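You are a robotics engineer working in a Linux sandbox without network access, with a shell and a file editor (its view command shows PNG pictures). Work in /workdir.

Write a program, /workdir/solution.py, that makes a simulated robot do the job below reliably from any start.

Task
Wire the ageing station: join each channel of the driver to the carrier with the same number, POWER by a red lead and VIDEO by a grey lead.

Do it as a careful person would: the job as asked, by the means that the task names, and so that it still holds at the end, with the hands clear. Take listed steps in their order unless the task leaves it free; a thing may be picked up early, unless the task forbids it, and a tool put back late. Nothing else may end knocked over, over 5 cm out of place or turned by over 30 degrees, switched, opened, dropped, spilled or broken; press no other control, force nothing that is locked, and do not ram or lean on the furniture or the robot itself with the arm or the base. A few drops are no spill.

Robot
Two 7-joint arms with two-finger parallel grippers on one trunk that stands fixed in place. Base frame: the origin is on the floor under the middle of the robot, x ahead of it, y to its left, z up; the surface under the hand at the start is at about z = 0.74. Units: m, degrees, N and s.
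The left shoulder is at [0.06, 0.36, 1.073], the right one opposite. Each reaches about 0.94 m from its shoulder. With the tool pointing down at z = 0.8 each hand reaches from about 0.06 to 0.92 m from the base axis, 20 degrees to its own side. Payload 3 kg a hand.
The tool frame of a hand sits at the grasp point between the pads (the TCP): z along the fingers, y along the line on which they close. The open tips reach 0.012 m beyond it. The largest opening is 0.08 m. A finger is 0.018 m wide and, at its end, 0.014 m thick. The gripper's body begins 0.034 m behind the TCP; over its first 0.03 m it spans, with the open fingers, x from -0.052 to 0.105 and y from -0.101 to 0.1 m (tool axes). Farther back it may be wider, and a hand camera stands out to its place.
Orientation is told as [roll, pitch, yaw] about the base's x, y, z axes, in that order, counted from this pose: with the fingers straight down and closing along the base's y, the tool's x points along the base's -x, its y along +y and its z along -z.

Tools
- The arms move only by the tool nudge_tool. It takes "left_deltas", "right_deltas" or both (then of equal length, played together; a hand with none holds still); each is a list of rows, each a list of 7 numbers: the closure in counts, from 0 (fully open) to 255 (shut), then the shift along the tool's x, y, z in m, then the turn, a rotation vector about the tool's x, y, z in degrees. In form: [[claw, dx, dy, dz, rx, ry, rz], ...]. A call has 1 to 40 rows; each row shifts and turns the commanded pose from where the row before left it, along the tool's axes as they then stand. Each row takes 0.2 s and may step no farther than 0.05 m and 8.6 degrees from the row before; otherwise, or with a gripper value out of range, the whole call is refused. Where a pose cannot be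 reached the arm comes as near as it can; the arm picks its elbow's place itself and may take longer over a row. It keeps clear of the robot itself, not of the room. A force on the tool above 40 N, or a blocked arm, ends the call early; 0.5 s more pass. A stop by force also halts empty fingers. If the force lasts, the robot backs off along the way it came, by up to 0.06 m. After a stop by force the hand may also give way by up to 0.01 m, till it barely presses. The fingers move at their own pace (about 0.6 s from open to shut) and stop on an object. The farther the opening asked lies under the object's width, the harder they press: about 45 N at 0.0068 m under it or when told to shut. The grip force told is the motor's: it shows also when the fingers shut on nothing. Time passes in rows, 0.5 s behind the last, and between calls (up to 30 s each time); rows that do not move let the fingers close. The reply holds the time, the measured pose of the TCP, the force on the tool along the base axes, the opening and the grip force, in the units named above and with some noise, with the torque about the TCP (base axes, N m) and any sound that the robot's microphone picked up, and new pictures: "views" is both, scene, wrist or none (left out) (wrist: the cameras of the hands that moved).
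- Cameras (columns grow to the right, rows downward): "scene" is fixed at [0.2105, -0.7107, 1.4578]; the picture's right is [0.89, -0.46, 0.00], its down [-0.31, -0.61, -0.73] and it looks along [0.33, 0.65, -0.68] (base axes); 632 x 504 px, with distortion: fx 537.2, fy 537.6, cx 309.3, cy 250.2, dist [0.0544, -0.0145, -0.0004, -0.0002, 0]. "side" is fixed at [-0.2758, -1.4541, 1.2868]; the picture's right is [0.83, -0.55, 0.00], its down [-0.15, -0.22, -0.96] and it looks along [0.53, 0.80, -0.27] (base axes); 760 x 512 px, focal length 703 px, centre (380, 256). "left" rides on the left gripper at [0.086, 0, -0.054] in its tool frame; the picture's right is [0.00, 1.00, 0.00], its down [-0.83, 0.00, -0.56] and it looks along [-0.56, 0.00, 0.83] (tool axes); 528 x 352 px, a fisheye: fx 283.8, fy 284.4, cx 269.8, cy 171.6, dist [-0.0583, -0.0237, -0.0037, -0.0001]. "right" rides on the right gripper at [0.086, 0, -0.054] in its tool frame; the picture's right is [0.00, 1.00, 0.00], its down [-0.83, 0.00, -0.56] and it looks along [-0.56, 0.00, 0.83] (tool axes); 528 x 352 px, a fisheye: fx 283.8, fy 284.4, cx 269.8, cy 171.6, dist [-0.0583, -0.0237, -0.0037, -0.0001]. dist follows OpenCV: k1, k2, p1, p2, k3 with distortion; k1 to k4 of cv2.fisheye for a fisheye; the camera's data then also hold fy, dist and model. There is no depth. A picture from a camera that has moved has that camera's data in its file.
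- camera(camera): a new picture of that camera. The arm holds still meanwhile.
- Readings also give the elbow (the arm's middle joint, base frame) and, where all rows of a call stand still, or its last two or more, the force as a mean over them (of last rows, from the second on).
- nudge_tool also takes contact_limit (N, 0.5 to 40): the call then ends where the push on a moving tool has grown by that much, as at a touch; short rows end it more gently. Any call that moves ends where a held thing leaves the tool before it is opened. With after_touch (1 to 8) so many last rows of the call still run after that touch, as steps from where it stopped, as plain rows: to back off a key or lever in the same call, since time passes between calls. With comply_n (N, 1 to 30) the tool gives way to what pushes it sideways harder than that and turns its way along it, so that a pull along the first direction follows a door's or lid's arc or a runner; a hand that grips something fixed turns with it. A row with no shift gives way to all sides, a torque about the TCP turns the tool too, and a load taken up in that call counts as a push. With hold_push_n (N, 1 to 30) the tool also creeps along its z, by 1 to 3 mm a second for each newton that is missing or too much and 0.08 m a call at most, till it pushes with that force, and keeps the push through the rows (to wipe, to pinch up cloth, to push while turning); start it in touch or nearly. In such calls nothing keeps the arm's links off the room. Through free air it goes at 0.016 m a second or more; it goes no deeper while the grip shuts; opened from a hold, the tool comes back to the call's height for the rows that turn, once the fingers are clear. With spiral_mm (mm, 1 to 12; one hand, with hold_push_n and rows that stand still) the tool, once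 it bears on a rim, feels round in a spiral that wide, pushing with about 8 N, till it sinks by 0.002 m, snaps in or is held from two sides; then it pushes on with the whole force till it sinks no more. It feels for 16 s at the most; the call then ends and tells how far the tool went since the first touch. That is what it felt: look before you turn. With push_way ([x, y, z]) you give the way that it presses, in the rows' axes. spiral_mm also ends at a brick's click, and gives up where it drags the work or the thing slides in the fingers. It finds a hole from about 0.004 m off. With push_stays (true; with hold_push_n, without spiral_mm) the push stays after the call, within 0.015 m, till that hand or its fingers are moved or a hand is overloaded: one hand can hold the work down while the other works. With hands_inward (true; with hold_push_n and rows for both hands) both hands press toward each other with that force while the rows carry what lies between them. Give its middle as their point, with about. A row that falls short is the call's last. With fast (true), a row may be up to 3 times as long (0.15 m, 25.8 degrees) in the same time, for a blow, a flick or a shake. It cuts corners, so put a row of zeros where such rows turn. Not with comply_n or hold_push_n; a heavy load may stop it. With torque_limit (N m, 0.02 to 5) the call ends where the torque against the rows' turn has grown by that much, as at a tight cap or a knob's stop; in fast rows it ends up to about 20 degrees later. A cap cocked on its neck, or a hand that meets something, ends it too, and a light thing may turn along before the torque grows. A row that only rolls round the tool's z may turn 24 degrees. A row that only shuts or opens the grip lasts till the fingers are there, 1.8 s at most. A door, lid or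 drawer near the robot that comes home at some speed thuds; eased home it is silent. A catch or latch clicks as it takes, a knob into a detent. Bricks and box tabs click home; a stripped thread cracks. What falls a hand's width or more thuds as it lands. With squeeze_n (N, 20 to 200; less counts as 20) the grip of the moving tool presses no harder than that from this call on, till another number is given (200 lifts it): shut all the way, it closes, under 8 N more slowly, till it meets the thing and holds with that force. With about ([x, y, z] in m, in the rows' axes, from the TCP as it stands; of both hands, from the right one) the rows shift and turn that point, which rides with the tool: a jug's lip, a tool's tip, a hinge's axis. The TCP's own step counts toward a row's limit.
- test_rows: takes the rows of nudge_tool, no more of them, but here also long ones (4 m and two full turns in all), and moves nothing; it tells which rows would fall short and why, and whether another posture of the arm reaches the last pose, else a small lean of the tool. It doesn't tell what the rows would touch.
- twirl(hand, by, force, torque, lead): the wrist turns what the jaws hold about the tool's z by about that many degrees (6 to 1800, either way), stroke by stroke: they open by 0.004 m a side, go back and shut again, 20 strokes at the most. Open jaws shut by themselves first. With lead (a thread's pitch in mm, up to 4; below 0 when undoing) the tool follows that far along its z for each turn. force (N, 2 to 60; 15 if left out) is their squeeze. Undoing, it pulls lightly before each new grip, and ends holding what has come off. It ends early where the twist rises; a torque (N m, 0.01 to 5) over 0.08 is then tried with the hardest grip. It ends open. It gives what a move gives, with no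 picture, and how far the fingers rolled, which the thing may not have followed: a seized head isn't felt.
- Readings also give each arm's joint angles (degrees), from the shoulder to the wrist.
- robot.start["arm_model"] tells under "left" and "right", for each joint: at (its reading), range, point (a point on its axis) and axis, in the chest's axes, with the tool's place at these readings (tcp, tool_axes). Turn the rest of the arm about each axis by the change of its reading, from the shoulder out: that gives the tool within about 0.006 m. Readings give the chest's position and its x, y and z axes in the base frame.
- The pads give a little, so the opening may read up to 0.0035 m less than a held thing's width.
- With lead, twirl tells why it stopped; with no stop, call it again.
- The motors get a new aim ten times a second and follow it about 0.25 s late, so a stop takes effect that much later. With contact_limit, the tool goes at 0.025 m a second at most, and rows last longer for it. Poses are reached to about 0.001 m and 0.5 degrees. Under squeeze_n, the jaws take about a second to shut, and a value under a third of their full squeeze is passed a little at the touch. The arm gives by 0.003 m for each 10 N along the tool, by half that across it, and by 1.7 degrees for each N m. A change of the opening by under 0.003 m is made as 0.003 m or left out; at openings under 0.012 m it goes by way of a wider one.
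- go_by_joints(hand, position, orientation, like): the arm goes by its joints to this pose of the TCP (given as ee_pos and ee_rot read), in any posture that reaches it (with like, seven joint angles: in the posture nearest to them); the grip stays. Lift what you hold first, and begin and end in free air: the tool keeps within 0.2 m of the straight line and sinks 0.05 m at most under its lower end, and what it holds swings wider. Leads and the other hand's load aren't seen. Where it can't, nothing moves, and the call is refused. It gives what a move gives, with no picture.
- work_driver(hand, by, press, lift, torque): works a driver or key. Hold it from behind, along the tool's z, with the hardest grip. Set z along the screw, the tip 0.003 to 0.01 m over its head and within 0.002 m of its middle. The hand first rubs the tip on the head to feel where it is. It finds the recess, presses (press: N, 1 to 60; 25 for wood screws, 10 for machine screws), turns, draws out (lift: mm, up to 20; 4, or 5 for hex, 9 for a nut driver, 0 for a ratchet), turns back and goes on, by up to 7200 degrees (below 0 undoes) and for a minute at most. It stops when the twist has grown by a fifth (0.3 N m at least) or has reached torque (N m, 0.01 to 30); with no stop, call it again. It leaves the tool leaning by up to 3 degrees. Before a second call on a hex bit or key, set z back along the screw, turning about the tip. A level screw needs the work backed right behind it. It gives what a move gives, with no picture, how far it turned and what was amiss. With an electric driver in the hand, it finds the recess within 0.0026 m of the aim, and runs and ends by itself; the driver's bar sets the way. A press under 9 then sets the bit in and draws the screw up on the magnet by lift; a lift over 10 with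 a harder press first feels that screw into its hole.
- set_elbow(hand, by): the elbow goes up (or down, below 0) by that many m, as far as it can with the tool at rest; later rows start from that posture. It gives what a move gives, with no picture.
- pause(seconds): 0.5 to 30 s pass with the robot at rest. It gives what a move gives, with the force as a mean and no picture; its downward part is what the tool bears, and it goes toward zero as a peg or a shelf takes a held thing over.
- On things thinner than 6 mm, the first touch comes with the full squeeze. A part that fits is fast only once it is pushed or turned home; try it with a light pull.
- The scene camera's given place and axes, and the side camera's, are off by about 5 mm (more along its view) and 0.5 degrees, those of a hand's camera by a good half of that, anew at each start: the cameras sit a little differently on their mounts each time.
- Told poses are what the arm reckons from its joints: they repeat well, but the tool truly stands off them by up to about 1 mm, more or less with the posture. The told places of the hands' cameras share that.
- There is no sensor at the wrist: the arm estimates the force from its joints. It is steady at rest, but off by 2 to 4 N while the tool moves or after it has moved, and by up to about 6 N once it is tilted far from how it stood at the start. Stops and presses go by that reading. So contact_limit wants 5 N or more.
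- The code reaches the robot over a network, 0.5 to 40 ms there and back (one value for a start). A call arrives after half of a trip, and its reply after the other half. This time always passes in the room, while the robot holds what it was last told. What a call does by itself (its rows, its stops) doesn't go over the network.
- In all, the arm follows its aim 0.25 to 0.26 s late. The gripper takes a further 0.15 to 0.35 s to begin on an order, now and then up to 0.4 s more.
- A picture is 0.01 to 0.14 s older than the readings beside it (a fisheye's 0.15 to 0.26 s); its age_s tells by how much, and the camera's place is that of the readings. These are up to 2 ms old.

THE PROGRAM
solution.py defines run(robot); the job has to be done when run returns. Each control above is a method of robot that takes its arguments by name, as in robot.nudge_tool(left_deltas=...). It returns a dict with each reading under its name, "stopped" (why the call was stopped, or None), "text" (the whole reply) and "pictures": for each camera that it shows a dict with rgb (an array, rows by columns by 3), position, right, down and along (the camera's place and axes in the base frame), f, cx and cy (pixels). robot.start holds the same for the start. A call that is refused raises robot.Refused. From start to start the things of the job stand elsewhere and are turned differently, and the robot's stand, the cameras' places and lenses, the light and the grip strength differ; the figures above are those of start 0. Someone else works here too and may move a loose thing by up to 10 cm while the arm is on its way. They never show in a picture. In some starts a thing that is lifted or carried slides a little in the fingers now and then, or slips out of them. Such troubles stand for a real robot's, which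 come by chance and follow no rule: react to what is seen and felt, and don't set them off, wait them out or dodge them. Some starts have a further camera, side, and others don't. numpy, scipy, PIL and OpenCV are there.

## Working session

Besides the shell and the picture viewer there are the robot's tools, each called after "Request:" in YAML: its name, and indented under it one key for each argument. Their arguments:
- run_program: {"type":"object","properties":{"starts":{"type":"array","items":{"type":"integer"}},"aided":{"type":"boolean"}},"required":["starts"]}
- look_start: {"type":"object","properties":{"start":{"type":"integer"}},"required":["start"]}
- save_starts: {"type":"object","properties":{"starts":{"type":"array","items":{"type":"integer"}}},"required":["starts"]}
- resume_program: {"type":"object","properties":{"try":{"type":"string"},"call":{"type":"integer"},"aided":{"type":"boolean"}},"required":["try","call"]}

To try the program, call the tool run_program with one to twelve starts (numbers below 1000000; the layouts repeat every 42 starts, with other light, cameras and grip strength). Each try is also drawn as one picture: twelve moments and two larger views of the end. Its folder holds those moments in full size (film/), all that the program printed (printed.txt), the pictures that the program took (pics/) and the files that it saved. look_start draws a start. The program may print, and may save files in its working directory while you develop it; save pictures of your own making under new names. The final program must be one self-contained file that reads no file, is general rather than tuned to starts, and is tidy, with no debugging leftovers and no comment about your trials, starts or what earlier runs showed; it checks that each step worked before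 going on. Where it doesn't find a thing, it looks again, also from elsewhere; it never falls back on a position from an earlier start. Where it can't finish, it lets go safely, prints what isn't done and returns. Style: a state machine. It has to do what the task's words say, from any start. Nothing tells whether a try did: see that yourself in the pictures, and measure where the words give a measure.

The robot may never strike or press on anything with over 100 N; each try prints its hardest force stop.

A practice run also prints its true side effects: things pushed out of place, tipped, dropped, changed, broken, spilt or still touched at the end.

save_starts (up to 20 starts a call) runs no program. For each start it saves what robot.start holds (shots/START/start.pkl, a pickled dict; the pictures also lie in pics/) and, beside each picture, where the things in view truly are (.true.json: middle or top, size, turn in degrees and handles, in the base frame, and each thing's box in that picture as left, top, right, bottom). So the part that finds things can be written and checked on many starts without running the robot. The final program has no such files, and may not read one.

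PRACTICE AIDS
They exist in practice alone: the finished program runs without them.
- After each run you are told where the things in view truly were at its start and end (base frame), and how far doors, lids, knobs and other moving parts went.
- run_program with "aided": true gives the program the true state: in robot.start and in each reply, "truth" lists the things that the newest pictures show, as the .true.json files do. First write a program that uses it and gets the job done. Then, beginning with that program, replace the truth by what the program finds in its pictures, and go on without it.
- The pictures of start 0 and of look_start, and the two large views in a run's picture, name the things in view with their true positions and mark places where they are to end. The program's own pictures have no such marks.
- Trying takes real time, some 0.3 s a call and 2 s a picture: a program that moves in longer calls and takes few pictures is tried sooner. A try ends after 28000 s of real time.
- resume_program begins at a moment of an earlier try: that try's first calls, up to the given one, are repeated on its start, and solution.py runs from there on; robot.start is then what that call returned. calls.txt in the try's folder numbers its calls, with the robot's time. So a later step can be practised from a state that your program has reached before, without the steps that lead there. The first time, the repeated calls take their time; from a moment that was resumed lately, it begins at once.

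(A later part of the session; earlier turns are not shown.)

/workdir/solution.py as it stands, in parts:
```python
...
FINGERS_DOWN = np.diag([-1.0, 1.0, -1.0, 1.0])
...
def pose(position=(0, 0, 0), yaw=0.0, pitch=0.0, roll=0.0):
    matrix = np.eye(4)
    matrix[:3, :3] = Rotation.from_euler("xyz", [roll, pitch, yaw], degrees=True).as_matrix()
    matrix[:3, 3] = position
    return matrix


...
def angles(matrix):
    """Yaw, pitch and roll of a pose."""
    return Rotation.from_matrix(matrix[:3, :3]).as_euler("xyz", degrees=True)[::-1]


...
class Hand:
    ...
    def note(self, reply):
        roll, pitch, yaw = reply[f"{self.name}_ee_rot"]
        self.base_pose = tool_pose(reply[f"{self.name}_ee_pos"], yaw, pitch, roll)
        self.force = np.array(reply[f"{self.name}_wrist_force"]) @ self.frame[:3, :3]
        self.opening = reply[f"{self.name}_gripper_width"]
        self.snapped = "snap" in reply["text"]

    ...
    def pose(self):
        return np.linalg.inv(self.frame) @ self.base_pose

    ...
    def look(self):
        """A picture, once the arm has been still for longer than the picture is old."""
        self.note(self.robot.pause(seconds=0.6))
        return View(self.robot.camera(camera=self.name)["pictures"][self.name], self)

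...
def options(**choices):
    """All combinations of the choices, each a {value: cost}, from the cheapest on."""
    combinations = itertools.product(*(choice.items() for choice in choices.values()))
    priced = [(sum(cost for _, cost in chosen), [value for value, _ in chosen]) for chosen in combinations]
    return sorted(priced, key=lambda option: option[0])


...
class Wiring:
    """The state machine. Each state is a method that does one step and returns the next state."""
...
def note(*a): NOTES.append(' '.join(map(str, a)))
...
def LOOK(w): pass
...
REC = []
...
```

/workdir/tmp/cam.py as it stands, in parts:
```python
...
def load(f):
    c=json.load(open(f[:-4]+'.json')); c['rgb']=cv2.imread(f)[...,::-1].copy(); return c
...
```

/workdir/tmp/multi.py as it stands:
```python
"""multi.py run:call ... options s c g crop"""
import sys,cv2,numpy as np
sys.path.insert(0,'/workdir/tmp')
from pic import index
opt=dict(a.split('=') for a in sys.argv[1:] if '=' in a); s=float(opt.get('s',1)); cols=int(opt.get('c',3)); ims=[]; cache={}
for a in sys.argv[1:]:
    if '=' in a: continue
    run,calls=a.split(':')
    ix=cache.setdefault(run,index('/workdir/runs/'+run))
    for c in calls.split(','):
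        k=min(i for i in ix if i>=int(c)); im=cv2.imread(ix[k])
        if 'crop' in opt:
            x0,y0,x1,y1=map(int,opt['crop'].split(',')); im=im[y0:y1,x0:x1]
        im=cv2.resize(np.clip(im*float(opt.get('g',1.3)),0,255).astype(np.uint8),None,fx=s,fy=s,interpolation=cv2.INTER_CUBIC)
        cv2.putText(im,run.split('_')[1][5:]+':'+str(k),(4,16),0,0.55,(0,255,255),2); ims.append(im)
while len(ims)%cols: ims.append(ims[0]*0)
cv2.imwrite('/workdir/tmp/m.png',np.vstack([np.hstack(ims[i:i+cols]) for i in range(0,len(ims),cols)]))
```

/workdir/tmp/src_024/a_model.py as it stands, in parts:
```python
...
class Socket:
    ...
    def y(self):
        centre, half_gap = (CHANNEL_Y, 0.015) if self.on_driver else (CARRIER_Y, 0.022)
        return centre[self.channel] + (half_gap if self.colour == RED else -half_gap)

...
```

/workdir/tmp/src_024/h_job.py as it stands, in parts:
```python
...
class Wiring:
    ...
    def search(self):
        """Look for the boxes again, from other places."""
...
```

```bash
cd /workdir; python3 tmp/multi.py 024_start109:964,967,970,979,982,985 c=2 s=1.3; cp tmp/m.png tmp/m1.png; python3 tmp/multi.py 024_start102:474,500,526,621 c=2 s=1.3; python3 - <<'E'
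import json
L=json.load(open('/workdir/runs/024_start102/log.json'))
for i in list(range(476,490))+list(range(506,515)):
    n,k,o=L[i]
    print(i,n,{a:(len(b) if 'deltas' in a else b) for a,b in k.items()},o.get('left_ee_pos'),o.get('left_wrist_force'),o.get('left_gripper_width'),(o.get('stopped') or '')[:60])
L=json.load(open('/workdir/runs/024_start55/log.json'))
for i in range(490,512):
    n,k,o=L[i]
    h='left' if 'left_deltas' in k else 'right'
    print(i,n,{a:(len(b) if 'deltas' in a else b) for a,b in k.items()},o.get(h+'_ee_pos'),o.get(h+'_wrist_force'),o.get(h+'_gripper_width'),(o.get('stopped') or '')[:60], o['text'][-200:] if i==498 else '')
E
```

```text
476 nudge_tool {'left_deltas': 5} [0.6814, 0.2381, 0.8174] [1.5, -0.9, 0.3] 0.0046 
477 nudge_tool {'left_deltas': 1} [0.6814, 0.2381, 0.8175] [1.7, -0.9, 0.4] 0.0046 
478 nudge_tool {'left_deltas': 1} [0.6818, 0.2385, 0.803] [1.1, -0.9, 0.9] 0.0046 
479 nudge_tool {'left_deltas': 9, 'contact_limit': 10} [0.6814, 0.2394, 0.767] [-0.4, -1.6, -0.1] 0.0046 
480 nudge_tool {'left_deltas': 2, 'contact_limit': 12} [0.6814, 0.2394, 0.7671] [-0.3, -1.7, -0.1] 0.0046 
481 nudge_tool {'left_deltas': 5, 'hold_push_n': 5} [0.6815, 0.2393, 0.7645] [-2.5, -1.7, 4.2] 0.0046 
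482 nudge_tool {'left_deltas': 8, 'hold_push_n': 5} [0.674, 0.2442, 0.7641] [1.0, -0.5, -0.5] 0.0046 stopped in row 7 (left hand): the force on the tool passed i
483 nudge_tool {'left_deltas': 2, 'contact_limit': 12} [0.6741, 0.2443, 0.7685] [1.5, -0.7, -0.1] 0.0046 
484 nudge_tool {'left_deltas': 5, 'hold_push_n': 5} [0.6745, 0.2442, 0.7644] [-0.9, -0.2, 4.6] 0.0046 
485 nudge_tool {'left_deltas': 8, 'hold_push_n': 5} [0.6622, 0.2524, 0.7561] [-0.6, -1.9, 0.8] 0.0046 
486 nudge_tool {'left_deltas': 5, 'contact_limit': 12} [0.6666, 0.2494, 0.7681] [0.6, -0.1, 0.7] 0.0046 
487 nudge_tool {'left_deltas': 5, 'hold_push_n': 5} [0.6665, 0.2496, 0.7619] [1.1, -0.9, 0.3] 0.0046 
488 nudge_tool {'left_deltas': 8, 'hold_push_n': 5} [0.6558, 0.2573, 0.7524] [2.5, -2.4, 4.7] 0.0046 
489 nudge_tool {'left_deltas': 17, 'contact_limit': 11} [0.6545, 0.2583, 0.9182] [-0.5, 0.1, 1.4] 0.0046 
506 nudge_tool {'left_deltas': 2, 'contact_limit': 12} [0.6774, 0.2244, 0.7669] [0.5, -1.2, 2.0] 0.0032 
507 nudge_tool {'left_deltas': 5, 'hold_push_n': 5} [0.6783, 0.2248, 0.7644] [-1.0, -0.2, 5.2] 0.0032 
508 nudge_tool {'left_deltas': 8, 'hold_push_n': 5} [0.6648, 0.2252, 0.7651] [1.8, -3.4, 6.0] 0.0034 
509 nudge_tool {'left_deltas': 3, 'contact_limit': 12} [0.6685, 0.2263, 0.7651] [0.2, -1.8, 1.2] 0.0032 
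510 nudge_tool {'left_deltas': 5, 'hold_push_n': 5} [0.6682, 0.2265, 0.7641] [-1.1, -1.5, 5.4] 0.0031 
511 nudge_tool {'left_deltas': 8, 'hold_push_n': 5} [0.6648, 0.2263, 0.7644] [1.0, -1.8, 1.1] 0.0032 stopped in row 5 (left hand): the force on the tool passed i
512 nudge_tool {'left_deltas': 3, 'contact_limit': 12} [0.6604, 0.2253, 0.7681] [0.0, -2.3, 1.0] 0.0032 
513 nudge_tool {'left_deltas': 5, 'hold_push_n': 5} [0.6617, 0.2253, 0.7633] [-0.8, -1.5, 0.6] 0.0032 
514 nudge_tool {'left_deltas': 8, 'hold_push_n': 5} [0.6473, 0.2273, 0.7581] [0.0, -1.3, 1.3] 0.0032 
490 nudge_tool {'left_deltas': 2, 'contact_limit': 12} [0.7535, 0.3109, 0.7847] [-1.7, 0.2, 1.2] 0.0152  
491 nudge_tool {'left_deltas': 2, 'contact_limit': 12} [0.7581, 0.31, 0.7854] [-1.6, 0.1, 0.9] 0.0152  
492 nudge_tool {'left_deltas': 1, 'contact_limit': 12} [0.7601, 0.31, 0.7854] [-2.1, -0.8, 1.2] 0.0152  
493 nudge_tool {'left_deltas': 1} [0.7624, 0.3099, 0.7845] [-2.6, -1.0, 1.3] 0.0152  
494 nudge_tool {'left_deltas': 1} [0.7641, 0.3102, 0.7848] [-3.8, -1.6, 0.7] 0.0152  
495 nudge_tool {'left_deltas': 1} [0.7647, 0.3104, 0.7849] [-10.6, -0.7, 3.1] 0.0152  
496 nudge_tool {'left_deltas': 1} [0.7647, 0.3104, 0.785] [-15.3, -1.7, 4.6] 0.0152  
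497 nudge_tool {'left_deltas': 2} [0.7647, 0.3104, 0.785] [-3.6, -0.3, 1.6] 0.0152  
498 nudge_tool {'left_deltas': 2, 'hold_push_n': 12, 'spiral_mm': 6, 'push_way': [-0.9999986074431537, 0.0, 0.0016688654089398937]} [0.7657, 0.3108, 0.7865] [-4.1, 0.1, 1.1] 0.0152 stopped in row 2 (left hand): it sank and bears again, or is 001, 1.073]
chest axes: [[1.0, 0.0, 0.0], [0.0, 1.0, 0.0], [0.0, 0.0, 1.0]]
stopped in row 2 (left hand): it sank and bears again, or is held from two sides; the commanded pose is now the measured one
499 nudge_tool {'left_deltas': 1} [0.7658, 0.3107, 0.7866] [-10.8, -0.3, 3.8] 0.0152  
500 nudge_tool {'left_deltas': 1} [0.7658, 0.3107, 0.7867] [-15.3, 0.1, 5.2] 0.0152  
501 nudge_tool {'left_deltas': 1} [0.7659, 0.3107, 0.7868] [-24.7, 1.1, 8.2] 0.0152  
502 nudge_tool {'left_deltas': 1} [0.766, 0.3108, 0.7869] [-30.2, 1.8, 10.1] 0.0152  
503 nudge_tool {'left_deltas': 1} [0.7707, 0.3106, 0.7859] [9.8, -1.4, -3.1] 0.015 stopped in row 1 (left hand): the force on the tool passed i 
504 nudge_tool {'left_deltas': 1} [0.7707, 0.3107, 0.7859] [5.2, -1.1, -0.9] 0.015  
505 nudge_tool {'left_deltas': 1} [0.7707, 0.3106, 0.786] [-4.2, -0.4, 1.4] 0.015  
506 nudge_tool {'left_deltas': 1} [0.7708, 0.3106, 0.7861] [-12.2, -0.1, 3.8] 0.015  
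507 nudge_tool {'left_deltas': 1} [0.7708, 0.3106, 0.7862] [-17.7, 0.0, 4.9] 0.015  
508 nudge_tool {'left_deltas': 1} [0.7709, 0.3106, 0.7862] [-25.1, -0.3, 7.4] 0.015  
509 nudge_tool {'left_deltas': 1} [0.771, 0.3106, 0.7863] [-31.4, 1.3, 9.5] 0.015  
510 nudge_tool {'left_deltas': 1} [0.7755, 0.3107, 0.7855] [-23.8, 0.1, 6.6] 0.015  
511 nudge_tool {'left_deltas': 1} [0.7757, 0.3106, 0.7854] [-29.2, -0.4, 9.1] 0.015  
```

View /workdir/tmp/m1.png

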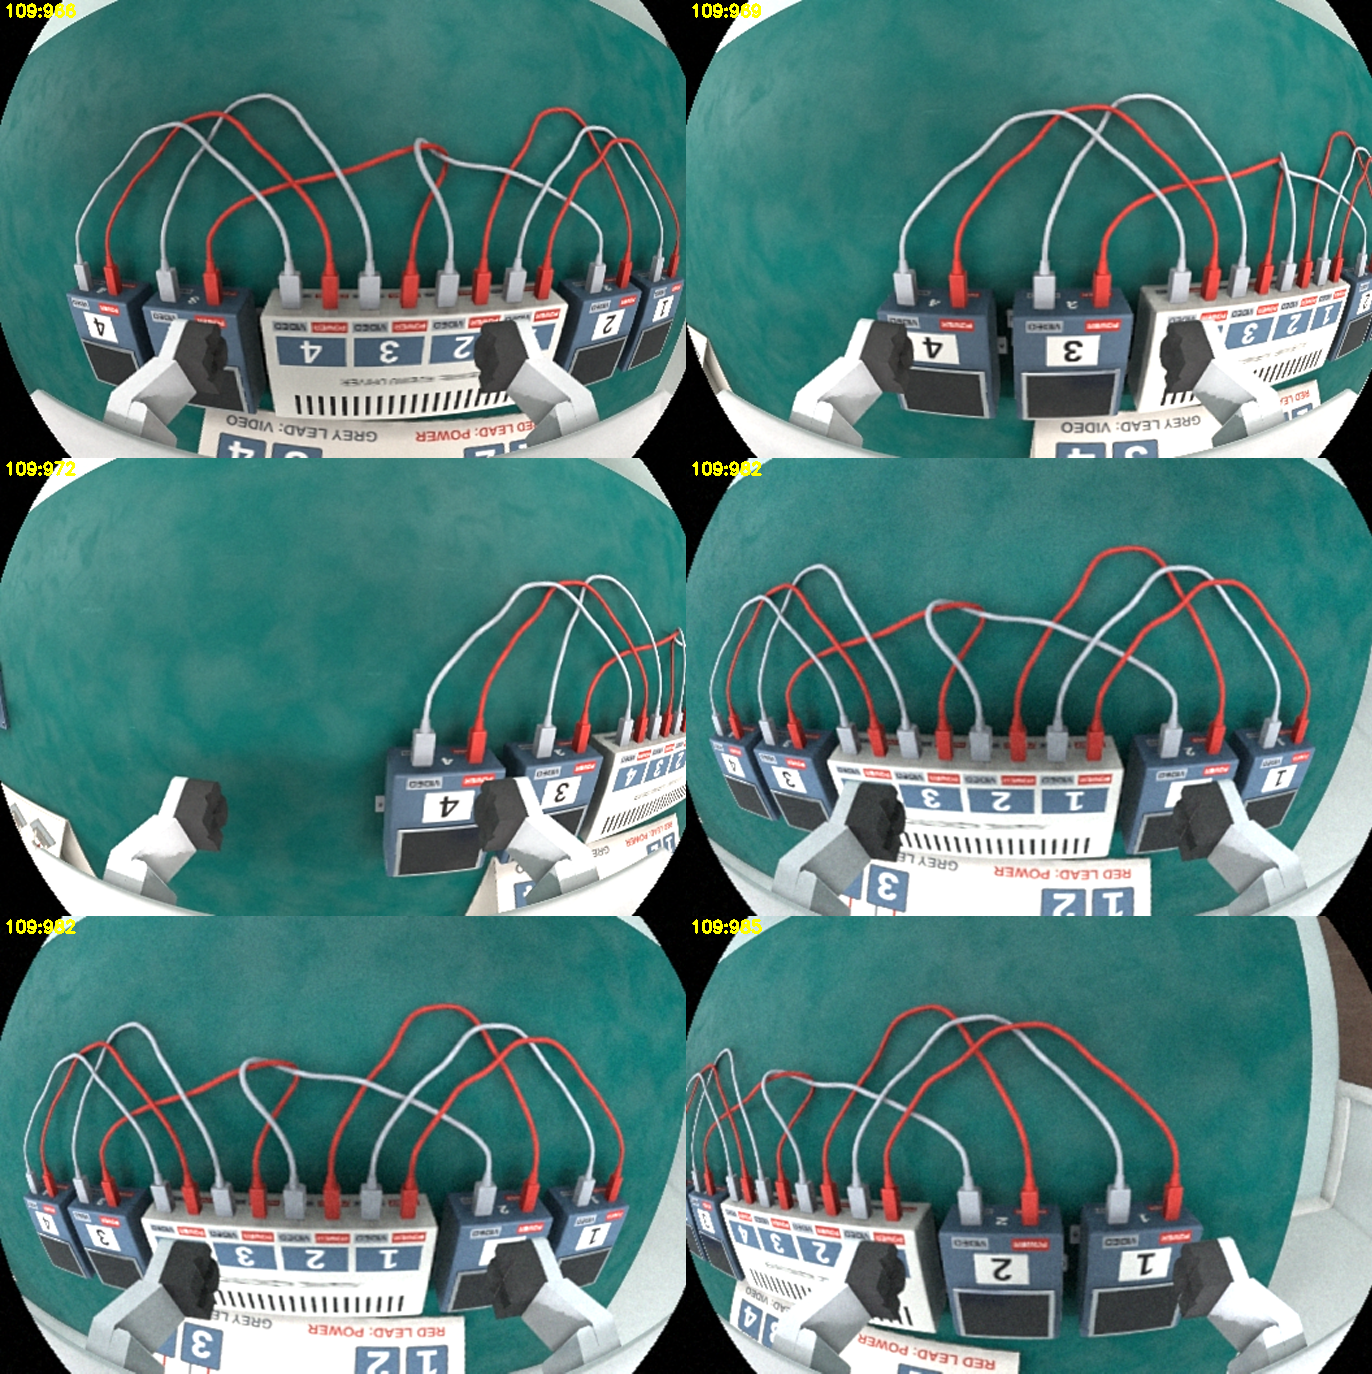

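View /workdir/tmp/m.png

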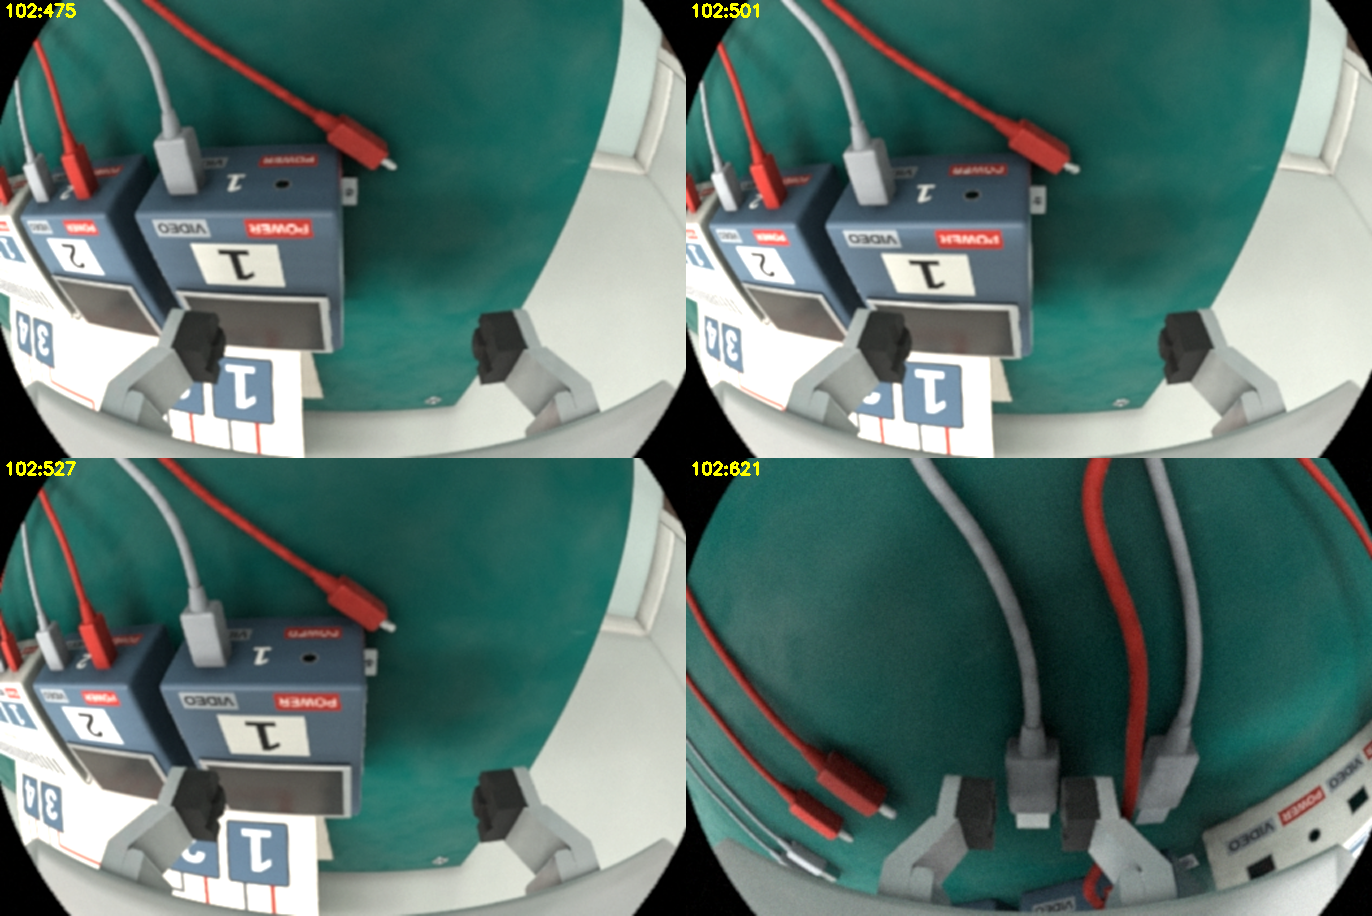

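```bash
cd /workdir; for d in runs/018_* runs/024_*; do f=$d/notes.txt; [ -f $f ] || continue; n=$(grep -c " bed_in" $f); echo "$d beds $n feel $(grep -c ' feel:' $f) withdraw $(grep -c 'withdraw' $f) failedpick $(grep -c FAILED $f) tow $(grep -c ' tow:' $f) slide $(grep -c ' slide:' $f) overview $(grep -c ' overview:' $f) t $(tail -1 $f | cut -d' ' -f2) calls $(tail -1 $f | cut -d- -f1)"; done; echo; for d in runs/018_* runs/024_*; do f=$d/notes.txt; [ -f $f ] || continue; grep -v "STOP\|line_up\|carry\|survey" $f | awk -v d=$d '/choose: [lr]/{c=$0} /approach/{a=$0} /pick:/{p=$0} /push:/{if(f){print "   ",$0; f=0} else q=$0} /feel:/{print d; print "   ",c; print "   ",a; print "   ",p; print "   ",q; print "   ",$0; f=1}' | cut -c1-170; done
```

```text
runs/018_start42 beds 16 feel 1 withdraw 0 failedpick 3 tow 0 slide 0 overview 2 t t1615 calls 832
runs/018_start45 beds 16 feel 1 withdraw 0 failedpick 1 tow 0 slide 0 overview 3 t t1623 calls 810
runs/018_start52 beds 16 feel 0 withdraw 0 failedpick 0 tow 0 slide 0 overview 2 t t1321 calls 704
runs/018_start60 beds 13 feel 1 withdraw 0 failedpick 0 tow 0 slide 0 overview 1 t t1597 calls 791
runs/018_start66 beds 16 feel 0 withdraw 0 failedpick 0 tow 0 slide 0 overview 2 t t1251 calls 683
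runs/018_start78 beds 16 feel 1 withdraw 0 failedpick 0 tow 0 slide 0 overview 2 t t1478 calls 742
runs/018_start80 beds 16 feel 1 withdraw 0 failedpick 1 tow 0 slide 0 overview 6 t t1833 calls 934
runs/018_start81 beds 16 feel 2 withdraw 0 failedpick 1 tow 0 slide 0 overview 2 t t1557 calls 797
runs/018_start82 beds 16 feel 0 withdraw 0 failedpick 0 tow 0 slide 0 overview 2 t t1371 calls 718
runs/024_start102 beds 16 feel 1 withdraw 0 failedpick 1 tow 2 slide 5 overview 2 t t1405 calls 896
runs/024_start109 beds 16 feel 2 withdraw 1 failedpick 0 tow 2 slide 3 overview 6 t t1581 calls 996
runs/024_start117 beds 16 feel 0 withdraw 0 failedpick 0 tow 1 slide 1 overview 2 t t1095 calls 733
runs/024_start118 beds 16 feel 1 withdraw 0 failedpick 0 tow 0 slide 0 overview 2 t t1033 calls 687
runs/024_start48 beds 16 feel 0 withdraw 0 failedpick 0 tow 0 slide 0 overview 2 t t991 calls 678
runs/024_start54 beds 16 feel 1 withdraw 0 failedpick 0 tow 0 slide 0 overview 2 t t1016 calls 680
runs/024_start55 beds 16 feel 2 withdraw 0 failedpick 0 tow 0 slide 0 overview 2 t t1030 calls 694
runs/024_start59 beds 16 feel 2 withdraw 1 failedpick 2 tow 2 slide 0 overview 2 t t1248 calls 803
runs/024_start61 beds 16 feel 1 withdraw 0 failedpick 0 tow 0 slide 0 overview 2 t t1023 calls 685
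runs/024_start69 beds 16 feel 2 withdraw 0 failedpick 0 tow 1 slide 0 overview 2 t t1065 calls 710
runs/024_start71 beds 16 feel 1 withdraw 0 failedpick 0 tow 1 slide 0 overview 2 t t1092 calls 709

runs/018_start42
    771-770 t1501 cpu0 choose: right g(-56,-360,6.7 y-63 p-1 r-7 m0.75) -> C4g
    771-773 t1510 cpu3 approach: g(-56,-360,6.5 y-63 p-1 r-5 m0.74) grasp (-58.7,-359.5,15.4 y-63.9 p0.0 r6.0) o26 c2.3 s0
    774-778 t1520 cpu0 pick:  w15.0 held (2.7,0.0,-9.5 y0.0 p-0.2 r0.0)
    783-787 t1535 cpu0 push: -1.0:2 0.8:2 1.9:4 2.0:10 2.0:16 off [-0.3 -0.4]
    788-789 t1543 cpu0 feel: 1.8:3 7.2:3 off [-1.   0.2]
    790-794 t1548 cpu0 push: 7.2:10 7.2:15 8.4:19 8.5:25 12.0:20 off [-0.9  0.2] SNAP
runs/018_start45
    567-566 t1128 cpu0 choose: right g(-50,-348,7.4 y-57 p-1 r-8 m0.72) -> C4g
    567-569 t1138 cpu3 approach: g(-50,-348,7.2 y-57 p-1 r-6 m0.74) grasp (-52.2,-347.9,15.4 y-57.7 p0.0 r6.0) o26 c2.3 s0
    570-574 t1148 cpu0 pick:  w15.1 held (2.2,0.0,-10.0 y0.0 p-0.1 r0.0)
    579-583 t1164 cpu0 push: -1.1:-0 0.4:-0 1.9:4 2.0:8 2.0:15 off [-0.1 -0.1]
    584-585 t1172 cpu0 feel: 1.9:1 7.8:0 off [-0.1 -0.2]
    586-589 t1176 cpu0 push: 7.8:8 8.3:14 10.3:13 12.1:12 off [-0.2 -0.2] SNAP
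runs/018_start60
    518-517 t971 cpu0 choose: left r(36,384,7.2 y23 p-4 r-6 m0.48) -> D1r
    518-520 t982 cpu4 approach: r(37,385,8.6 y23 p-7 r-5 m0.68) grasp (35.1,385.6,20.3 y23.4 p0.0 r-6.0) o17 c4.5 s0
    521-525 t993 cpu0 pick:  w10.6 held (1.7,0.0,-12.5 y0.0 p-6.3 r0.0)
    531-533 t1019 cpu0 push: -3.5:4 -3.7:10 -3.6:15 off [-0.7 -0.7]
    534-535 t1032 cpu0 feel: -4.1:2 1.2:2 off [0.9 4.2]
    536-542 t1038 cpu0 push: 1.0:10 1.1:14 1.1:20 3.9:19 4.3:25 4.6:32 5.7:32 off [0.7 3. ] SNAP
runs/018_start78
    644-643 t1287 cpu0 choose: right g(-125,-269,10.8 y-89 p8 r-20 m0.76) -> D4g
    644-646 t1299 cpu5 approach: g(-125,-268,11.2 y-89 p8 r-27 m0.78) grasp (-121.7,-266.9,21.9 y-89.4 p0.0 r-6.0) o26 c7.5 s-0
    647-651 t1311 cpu0 pick:  w14.9 held (1.3,0.0,-13.5 y0.0 p9.7 r0.0)
    656-660 t1330 cpu0 push: -1.4:1 0.6:-0 1.8:4 2.1:10 2.1:13 off [-0.3  0.8]
    661-662 t1339 cpu0 feel: 2.0:0 7.8:2 off [0.2 0.5]
    663-666 t1343 cpu0 push: 7.8:7 7.9:15 8.5:20 11.4:16 off [0.3 1. ] SNAP
runs/018_start80
    541-540 t1088 cpu0 choose: right g(-84,-338,7.2 y-59 p0 r3 m0.72) -> C4g
    541-543 t1097 cpu3 approach: g(-84,-337,6.8 y-60 p0 r1 m0.70) grasp (-85.6,-336.5,17.0 y-60.2 p0.0 r3.0) o26 c1.6 s0
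    544-548 t1107 cpu0 pick:  w15.1 held (1.6,0.0,-11.8 y0.0 p-0.5 r0.0)
    553-557 t1123 cpu0 push: -1.4:-0 0.5:1 1.9:5 2.1:7 2.1:15 off [ 0.1 -0.2]
    558-559 t1132 cpu0 feel: 1.9:2 7.1:1 off [ 0.3 -0. ]
    560-564 t1136 cpu0 push: 7.0:7 7.1:13 7.5:18 10.5:13 12.0:16 off [ 0.2 -0.1] SNAP
runs/018_start81
    472-471 t924 cpu0 choose: right g(-65,-240,6.9 y-60 p-1 r-9 m0.74) -> C3g
    472-474 t936 cpu3 approach: g(-65,-240,6.2 y-60 p-1 r-6 m0.70) grasp (-66.6,-238.9,17.0 y-60.7 p0.0 r3.0) o26 c1.9 s1
    475-479 t946 cpu0 pick:  w15.2 held (2.0,0.0,-11.3 y0.0 p-0.2 r0.0)
    484-488 t961 cpu0 push: -2.3:-0 0.2:-0 1.3:2 1.8:9 1.8:12 off [-0.2  0.1]
    489-490 t973 cpu0 feel: 1.4:-1 6.4:1 off [-0.4  1.2]
    491-495 t978 cpu0 push: 6.4:8 6.4:14 7.6:19 7.6:22 11.7:16 off [-0.   0.8] SNAP
runs/018_start81
    548-548 t1089 cpu0 choose: left g(-37,190,6.7 y-52 p-1 r-6 m0.70) -> C1g
    549-551 t1095 cpu3 approach: g(-37,190,6.1 y-52 p-2 r-6 m0.74) grasp (-40.3,192.6,16.8 y-52.7 p-7.0 r6.0) o26 c3.3 s0
    552-556 t1106 cpu0 pick:  w15.4 held (2.1,0.0,-11.2 y0.0 p7.1 r0.0)
    561-565 t1122 cpu0 push: -1.0:0 1.0:2 2.0:5 2.2:10 2.2:17 off [0.3 0.1]
    566-567 t1130 cpu0 feel: 1.9:4 2.6:-0 off [0.4 1.5]
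    568-575 t1137 cpu0 push: 2.5:7 2.5:11 2.6:19 2.8:24 6.8:18 7.7:21 7.7:26 11.2:20 off [-0.3  0.5] SNAP
runs/024_start102
    834-833 t1299 cpu0 choose: right g(-76,-367,6.8 y-70 p-1 r-7 m0.78) -> C4g
    834-836 t1307 cpu2 approach: g(-77,-367,7.3 y-71 p-2 r-6 m0.75) grasp (-78.7,-366.3,17.0 y-71.0 p0.0 r3.0) o26 c1.6 s0
    837-841 t1314 cpu0 pick:  w14.9 held (2.0,0.0,-11.9 y0.0 p-0.0 r0.0)
    846-850 t1328 cpu0 push: -1.8:-1 0.8:-0 1.8:3 2.3:5 2.2:11 off [0.2 0.1]
    851-852 t1346 cpu0 feel: 1.9:0 6.6:9 off [-0.7  1.6]
    853-857 t1349 cpu0 push: 6.6:13 7.4:18 8.2:22 8.3:28 11.4:23 off [-0.7  1. ] SNAP
runs/024_start109
    897-896 t1416 cpu0 choose: right g(-97,-366,6.4 y-72 p0 r3 m0.72) -> C4g
    897-899 t1423 cpu1 approach: g(-97,-366,6.3 y-73 p0 r2 m0.73) grasp (-98.3,-364.3,15.5 y-73.3 p0.0 r3.0) o26 c1.1 s0
    900-904 t1430 cpu0 pick:  w15.2 held (1.9,0.0,-9.7 y0.0 p0.4 r0.0)
    909-913 t1445 cpu0 push: -1.8:2 -0.0:2 1.3:5 1.4:12 1.4:18 off [ 0.6 -0.1]
    914-915 t1453 cpu0 feel: 1.2:2 1.3:3 off [ 0.2 -0.3]
    916-920 t1456 cpu0 push: 1.3:9 1.4:15 1.5:23 1.8:30 2.0:36 off [-0.5  0.2]
runs/024_start109
    936-935 t1485 cpu0 choose: right g(-86,-364,6.6 y-72 p-1 r-7 m0.74) -> C4g
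    936-938 t1492 cpu2 approach: g(-86,-364,6.5 y-72 p-1 r-5 m0.73) grasp (-88.2,-363.1,17.0 y-72.7 p0.0 r3.0) o26 c1.6 s0
    939-943 t1500 cpu0 pick:  w15.2 held (2.3,0.0,-11.4 y0.0 p0.3 r0.0)
    948-952 t1514 cpu0 push: -1.3:1 0.6:2 1.3:6 1.3:11 1.4:18 off [ 0.2 -0. ]
    953-954 t1525 cpu0 feel: 1.3:1 6.8:1 off [0.3 1. ]
    955-958 t1528 cpu0 push: 6.7:8 6.8:16 7.8:20 10.4:15 off [0.3 0.6] SNAP
runs/024_start118
    482-481 t710 cpu0 choose: right g(-73,-353,7.1 y-64 p-1 r-9 m0.74) -> C4g
    482-484 t717 cpu2 approach: g(-73,-354,7.4 y-64 p-1 r-7 m0.71) grasp (-75.1,-352.6,17.0 y-64.8 p0.0 r3.0) o26 c1.6 s0
    485-489 t724 cpu0 pick:  w15.1 held (2.5,0.0,-11.1 y0.0 p-0.0 r0.0)
    494-498 t738 cpu0 push: -1.9:-2 0.5:-3 1.3:-1 2.4:2 2.5:13 off [0.5 0.3]
    499-500 t748 cpu0 feel: 2.2:-2 7.5:-0 off [0.3 0.1]
    501-505 t751 cpu0 push: 7.5:7 7.8:14 8.1:18 10.9:14 12.4:18 off [0.1 0.5] SNAP
runs/024_start54
    618-617 t920 cpu0 choose: right g(-58,-352,6.8 y-61 p-1 r-8 m0.75) -> C4g
    618-620 t927 cpu2 approach: g(-58,-352,6.8 y-61 p-1 r-5 m0.71) grasp (-60.4,-351.6,15.4 y-61.9 p0.0 r6.0) o26 c2.3 s0
    621-625 t935 cpu0 pick:  w15.2 held (2.0,0.0,-9.7 y0.0 p0.3 r0.0)
    630-633 t948 cpu0 push: -1.6:-0 0.1:-2 0.9:5 1.0:12 off [ 0.2 -0.8]
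    634-635 t956 cpu0 feel: 0.6:1 4.7:3 off [-0.5  0.5]
    636-642 t961 cpu0 push: 4.7:10 4.7:16 5.2:19 6.2:24 7.6:24 7.7:31 10.6:29 off [-0.3 -0.5] SNAP
runs/024_start55
    481-480 t709 cpu0 choose: left g(-51,306,7.9 y43 p-2 r-8 m0.69) -> C1g
    481-483 t715 cpu2 approach: g(-51,306,7.7 y43 p-2 r-10 m0.76) grasp (-53.8,306.1,15.4 y43.3 p0.0 r-6.0) o26 c2.3 s0
    484-488 t723 cpu0 pick:  w15.2 held (2.3,0.0,-9.8 y0.0 p0.1 r0.0)
    493-496 t735 cpu0 push: -1.6:3 0.1:4 0.7:11 0.7:15 off [0.  0.1]
    497-498 t742 cpu0 feel: 0.3:4 1.3:4 off [0.4 1.6]
    499-510 t751 cpu0 push: 1.1:11 1.1:15 1.2:25 1.3:30 6.0:-10 6.0:-5 6.0:4 6.1:12 6.1:18 6.2:25 6.3:31 10.8:24 off [0.3 0.6] SNAP
runs/024_start55
    632-631 t933 cpu0 choose: right g(-55,-344,7.4 y-58 p-1 r-8 m0.70) -> C4g
    632-634 t941 cpu2 approach: g(-55,-344,7.2 y-58 p0 r-4 m0.69) grasp (-57.4,-343.5,15.4 y-58.1 p0.0 r6.0) o26 c2.3 s0
    635-639 t950 cpu0 pick:  w15.2 held (2.3,0.0,-9.8 y0.0 p0.3 r0.0)
    644-648 t963 cpu0 push: -2.0:2 0.3:2 1.4:3 1.9:7 1.9:14 off [ 0.1 -1. ]
    649-650 t976 cpu0 feel: 1.5:2 6.3:2 off [-0.1  0.3]
    651-656 t981 cpu0 push: 6.3:10 6.3:15 7.0:22 7.0:27 10.4:23 10.8:29 off [ 0.2 -0.3] SNAP
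runs/024_start59
    562-561 t866 cpu0 choose: right g(-60,-362,6.9 y-64 p-1 r-8 m0.77) -> C4g
    562-564 t873 cpu2 approach: g(-59,-362,6.5 y-65 p-1 r-4 m0.74) grasp (-61.8,-361.3,15.4 y-65.4 p0.0 r6.0) o26 c2.3 s0
    565-569 t880 cpu0 pick:  w15.4 held (1.7,0.0,-10.1 y0.0 p0.2 r0.0)
    574-578 t896 cpu0 push: -1.0:-0 0.7:1 1.7:4 1.9:10 2.0:18 off [-0.1 -0.2]
    579-580 t904 cpu0 feel: 2.0:4 2.1:1 off [-0.6 -0.4]
    581-585 t908 cpu0 push: 2.1:8 2.1:14 2.3:23 2.4:27 2.5:34 off [-1.   0.1]
runs/024_start59
    601-600 t938 cpu0 choose: right g(-50,-360,6.6 y-63 p-1 r-7 m0.77) -> C4g
    601-603 t946 cpu2 approach: g(-50,-360,6.3 y-63 p-2 r-5 m0.74) grasp (-52.2,-359.4,15.4 y-63.4 p0.0 r6.0) o26 c2.3 s0
    604-608 t954 cpu0 pick:  w15.4 held (2.2,0.0,-9.9 y0.0 p-0.0 r0.0)
    613-617 t967 cpu0 push: -2.4:3 -0.1:3 1.3:5 1.7:11 1.7:18 off [-0.2 -0.1]
    618-619 t976 cpu0 feel: 1.6:4 7.2:3 off [-0.1  0.1]
    620-623 t979 cpu0 push: 7.1:8 7.4:17 8.2:21 11.1:17 off [-0.5  0.1] SNAP
runs/024_start61
    626-625 t935 cpu0 choose: right g(-77,-345,6.5 y-61 p0 r4 m0.75) -> C4g
    626-628 t941 cpu2 approach: g(-77,-345,6.0 y-61 p0 r1 m0.75) grasp (-78.5,-344.2,17.0 y-61.6 p0.0 r3.0) o26 c1.6 s0
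    629-633 t949 cpu0 pick:  w14.8 held (2.0,0.0,-11.7 y0.0 p0.3 r0.0)
    638-641 t962 cpu0 push: -1.3:-2 0.3:-1 2.0:2 2.2:9 off [0.2 0.4]
    642-643 t968 cpu0 feel: 2.0:-0 7.7:-2 off [0.1 0.5]
    644-647 t971 cpu0 push: 7.6:6 7.8:11 10.4:11 12.0:14 off [-0.1  0.6] SNAP
runs/024_start69
    412-411 t585 cpu0 choose: right g(-76,-366,6.6 y-68 p-1 r-8 m0.75) -> C4g
    412-414 t592 cpu2 approach: g(-76,-367,6.7 y-69 p-2 r-5 m0.73) grasp (-78.3,-365.4,17.0 y-69.1 p0.0 r3.0) o26 c1.6 s0
    415-419 t599 cpu0 pick:  w15.1 held (1.6,0.0,-11.6 y0.0 p-0.1 r0.0)
    424-427 t612 cpu0 push: -2.0:0 -0.5:2 0.7:6 0.8:12 off [-0.1  0.3]
    428-429 t621 cpu0 feel: 0.2:2 3.0:1 off [0.3 1.7]
    430-436 t626 cpu0 push: 3.0:9 3.2:14 3.4:20 5.0:20 6.5:24 9.5:21 10.1:21 off [0. 1.] SNAP
runs/024_start69
    580-579 t866 cpu0 choose: left g(-58,283,7.2 y49 p-1 r-7 m0.68) -> C1g
    580-582 t872 cpu2 approach: g(-58,283,7.0 y49 p-2 r-9 m0.75) grasp (-62.4,284.1,17.0 y49.5 p0.0 r-3.0) o26 c2.2 s0
    583-587 t880 cpu0 pick:  w15.3 held (1.8,0.0,-11.3 y0.0 p0.0 r0.0)
    592-596 t892 cpu0 push: -1.5:-0 0.6:0 1.8:2 1.9:10 1.9:16 off [-0.2 -0. ]
    597-598 t902 cpu0 feel: 2.2:-0 7.1:1 off [-0.9  0.4]
    599-603 t906 cpu0 push: 7.0:8 7.1:15 7.3:21 10.4:17 11.6:19 off [-0.6  0.4] SNAP
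runs/024_start71
    504-503 t774 cpu0 choose: left g(-80,281,7.6 y53 p-2 r-9 m0.76) -> C1g
    504-506 t781 cpu1 approach: g(-80,281,7.2 y53 p-2 r-10 m0.79) grasp (-82.7,279.3,15.4 y53.3 p-7.0 r-3.0) o26 c1.6 s0
    507-511 t789 cpu0 pick:  w15.1 held (2.0,0.0,-10.4 y0.0 p7.3 r0.0)
    516-519 t801 cpu0 push: -0.8:-1 -0.0:1 0.5:7 0.6:13 off [ 0.3 -0. ]
    520-521 t817 cpu0 feel: 0.3:-0 5.2:2 off [0.  0.8]
    522-526 t820 cpu0 push: 5.1:8 5.2:13 6.1:20 6.1:25 10.0:19 off [0.  0.6] SNAP
```

```bash
cd /workdir; cat > tmp/t30.py <<'E'
import glob,re,collections
rows=[]
for f in sorted(glob.glob('runs/018_*/notes.txt')+glob.glob('runs/024_*/notes.txt')):
    cur=None
    for l in open(f):
        if ' choose: ' in l and '->' in l: sock=l.split()[-1]
        m=re.search(r'approach: (\w)\(.* y(-?\d+) p(-?\d+) r(-?\d+) .*grasp \(\S+,\S+,(\S+) y\S+ p(\S+) r(\S+)\)',l)
        if m: g=m.groups()
        m=re.search(r'pick: +w(\S+) held \((\S+),\S+,(\S+) ',l)
        if m: cur=dict(run=f[5:18],col=g[0],head=int(g[1]),z=float(g[4]),pitch=float(g[5]),roll=float(g[6]),sock=sock,w=float(m[1]),hz=float(m[3]),miss=False); rows.append(cur)
        if ' feel:' in l: cur['miss']=True
G=[r for r in rows if r['col']=='g']
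print(len(G))
for key in (lambda r:abs(r['roll']),lambda r:r['sock'],lambda r:(abs(r['roll'])>0,r['sock'] in('C4g','C1g')),lambda r:(abs(r['roll'])>0,round(r['z']))):
    c=collections.defaultdict(lambda:[0,0])
    for r in G: c[key(r)][0]+=1; c[key(r)][1]+=r['miss']
    print(sorted(c.items()))
for r in G:
    if r['roll'] and not r['miss']: print(r)
E
python3 tmp/t30.py
```

```text
161
[(0.0, [141, 0]), (3.0, [10, 10]), (6.0, [10, 9])]
[('C1g', [20, 4]), ('C2g', [20, 0]), ('C3g', [19, 1]), ('C4g', [22, 13]), ('D1g', [20, 0]), ('D2g', [20, 0]), ('D3g', [20, 0]), ('D4g', [20, 1])]
[((False, False), [117, 0]), ((False, True), [24, 0]), ((True, False), [2, 2]), ((True, True), [18, 17])]
[((False, 14), [106, 0]), ((False, 15), [6, 0]), ((False, 16), [4, 0]), ((False, 17), [25, 0]), ((True, 15), [8, 8]), ((True, 16), [1, 1]), ((True, 17), [9, 9]), ((True, 18), [1, 0]), ((True, 22), [1, 1])]
{'run': '018_start82/n', 'col': 'g', 'head': -58, 'z': 18.1, 'pitch': -14.0, 'roll': 6.0, 'sock': 'C4g', 'w': 15.2, 'hz': -13.7, 'miss': False}
```

```bash
cd /workdir; cat tmp/resume.py; cat > tmp/x_roll.py <<'E'

_leads = Wiring.leads
Wiring.leads = lambda self: [p for p in _leads(self) if p[0].colour == GREY]
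def as_held(tool, plug):
    local = np.linalg.inv(tool @ FINGERS_DOWN) @ plug.pose
    _, pitch, roll = angles(local)
    return FINGERS_DOWN @ pose(local[:3, 3] * (1, 0, 1), pitch=pitch, roll=roll)
def HOOK(w, name, n):
    global PLUG_GRASPS
    k = len(w.seated)
    if k >= 6 and name == 'choose': return w.report
    roll = (6, -6, 3, -3, 0, 6)[k % 6]
    PLUG_GRASPS = options(lift={0.0035: 0, 0.005: 0.8}, along={-0.002: 0}, aside={0: 0}, gap={0.005: 0, 0.0025: 0.5}, yaw={0: 0}, pitch={0: 0, -7: 0.5, -14: 1.1}, roll={roll: 0})
_carry = Wiring.carry
def line_up(self, f=Wiring.line_up):
    self.hand.look(); note('     LOOK', len(REC[0].log) - 1); return f(self)
Wiring.line_up = line_up
E
cat src/[a-z]_*.py tmp/x_roll.py > solution.py
```

```text
"""resume.py run [extra code file]: build solution.py that starts at overview with that run's calibration."""
exec(open('/workdir/tmp/cases.py').read())
L=Log('/workdir/runs/'+sys.argv[1],globals())
cal={n:(h.frame.tolist(),h.mount.tolist(),h.carrier_offsets.tolist()) for n,h in L.hands.items()}
src=''.join(open(f).read() for f in sorted(glob.glob('/workdir/src/[a-z]_*.py')))
src+='\nCAL = %r\n'%cal+(open(sys.argv[2]).read() if len(sys.argv)>2 else '')
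open('/workdir/solution.py','w').write(src)
```

Request:
run_program:
  starts: [48,54]

```text
start 48: the program ran to its end; ended at 596 s after 395 calls; force stops 1, the hardest at 41 N; side effects: none; picture: runs/025_start48/film.png
truly, at the start (base frame, m): red lead middle [0.513, 0.235, 0.742]; red plug middle [0.615, 0.265, 0.746], turned -86.0 degrees; red plug middle [0.618, 0.219, 0.746], turned -86.0 degrees; red lead middle [0.596, 0.116, 0.743]; red plug middle [0.699, 0.091, 0.746], turned -116.0 degrees; red plug middle [0.679, 0.05, 0.746], turned -116.0 degrees; red lead middle [0.559, -0.088, 0.743]; red plug middle [0.665, -0.077, 0.746], turned -96.0 degrees; red plug middle [0.66, -0.123, 0.746], turned -97.0 degrees; red lead middle [0.531, -0.262, 0.743]; red plug middle [0.629, -0.22, 0.746], turned -80.0 degrees; red plug middle [0.637, -0.266, 0.746], turned -79.0 degrees; grey lead middle [0.616, 0.197, 0.744]; grey plug middle [0.719, 0.221, 0.746], turned -88.0 degrees; grey plug middle [0.721, 0.175, 0.746], turned -88.0 degrees; grey lead middle [0.626, -0.075, 0.744]
truly, at the end (base frame, m): red lead middle [0.52, 0.216, 0.743]; red plug middle [0.615, 0.265, 0.746], turned -86.0 degrees; red plug middle [0.624, 0.144, 0.746], turned -118.0 degrees; red lead middle [0.596, 0.116, 0.743]; red plug middle [0.699, 0.091, 0.746], turned -116.0 degrees; red plug middle [0.679, 0.05, 0.746], turned -116.0 degrees; red lead middle [0.56, -0.087, 0.743]; red plug middle [0.667, -0.072, 0.746], turned -96.0 degrees; red plug middle [0.66, -0.123, 0.746], turned -97.0 degrees; red lead middle [0.532, -0.262, 0.743]; red plug middle [0.629, -0.22, 0.746], turned -80.0 degrees; red plug middle [0.637, -0.266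, 0.746], turned -80.0 degrees; grey lead middle [0.69, 0.109, 0.76]; grey plug middle [0.78, 0.21, 0.776], turned -90.0 degrees; grey plug middle [0.78, 0.005, 0.776], turned -91.0 degrees; grey lead middle [0.683, 0.023, 0.76]
Not done: there is no plug in driver channel 1 POWER.
Not done: there is no plug in carrier 1 POWER.
Not done: there is no plug in driver channel 2 POWER.
Not done: there is no plug in carrier 2 POWER.
Not done: there is no plug in driver channel 3 POWER.
Not done: there is no plug in carrier 3 POWER.
Not done: there is no plug in driver channel 3 VIDEO.
Not done: there is no plug in carrier 3 VIDEO.
Not done: there is no plug in driver channel 4 POWER.
Not done: there is no plug in carrier 4 POWER.
seated 6 {'overview': 1, 'pick': 7, 'carry': 7, 'pull_free': 2, 'tow': 2, 'let_go': 3, 'feel': 1, 'withdraw': 1, 'put_down': 1}

start 54: the program ran to its end; ended at 600 s after 374 calls; force stops 0; side effects: none; picture: runs/025_start54/film.png
truly, at the start (base frame, m): red lead middle [0.604, 0.334, 0.743]; red plug middle [0.705, 0.301, 0.746], turned -121.0 degrees; red plug middle [0.682, 0.261, 0.746], turned -121.0 degrees; red lead middle [0.557, 0.07, 0.744]; red plug middle [0.656, 0.107, 0.746], turned -83.0 degrees; red plug middle [0.662, 0.061, 0.746], turned -82.0 degrees; red lead middle [0.567, -0.084, 0.743]; red plug middle [0.673, -0.093, 0.746], turned -108.0 degrees; red plug middle [0.659, -0.137, 0.746], turned -108.0 degrees; red lead middle [0.568, -0.274, 0.743]; red plug middle [0.667, -0.272, 0.746], turned -103.0 degrees; red plug middle [0.67, -0.319, 0.746], turned -107.0 degrees; grey lead middle [0.639, 0.058, 0.743]; grey plug middle [0.745, 0.079, 0.746], turned -92.0 degrees; grey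 plug middle [0.743, 0.033, 0.746], turned -92.0 degrees; grey lead middle [0.651, -0.066, 0.743]
truly, at the end (base frame, m): red lead middle [0.604, 0.334, 0.743]; red plug middle [0.705, 0.301, 0.746], turned -121.0 degrees; red plug middle [0.682, 0.261, 0.746], turned -121.0 degrees; red lead middle [0.562, 0.078, 0.745]; red plug middle [0.657, 0.107, 0.746], turned -84.0 degrees; red plug middle [0.67, 0.088, 0.748], turned -81.0 degrees; red lead middle [0.563, -0.082, 0.743]; red plug middle [0.663, -0.095, 0.746], turned -117.0 degrees; red plug middle [0.659, -0.137, 0.746], turned -108.0 degrees; red lead middle [0.568, -0.274, 0.743]; red plug middle [0.667, -0.272, 0.746], turned -103.0 degrees; red plug middle [0.67, -0.319, 0.746], turned -107.0 degrees; grey lead middle [0.69, 0.106, 0.763]; grey plug middle [0.78, 0.21, 0.776], turned -90.0 degrees; grey plug middle [0.78, 0.006, 0.776], turned -92.0 degrees; grey lead middle [0.69, 0.039, 0.764]
Not done: there is no plug in driver channel 1 POWER.
Not done: there is no plug in carrier 1 POWER.
Not done: there is no plug in driver channel 2 POWER.
Not done: there is no plug in carrier 2 POWER.
Not done: there is no plug in driver channel 3 POWER.
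Not done: there is no plug in carrier 3 POWER.
Not done: there is no plug in driver channel 4 POWER.
Not done: there is no plug in carrier 4 POWER.
Not done: there is no plug in driver channel 4 VIDEO.
Not done: there is no plug in carrier 4 VIDEO.
seated 6 {'overview': 1, 'pick': 7, 'carry': 7, 'withdraw': 1, 'put_down': 1, 'let_go': 2, 'feel': 3, 'pull_free': 1, 'tow': 1}
```

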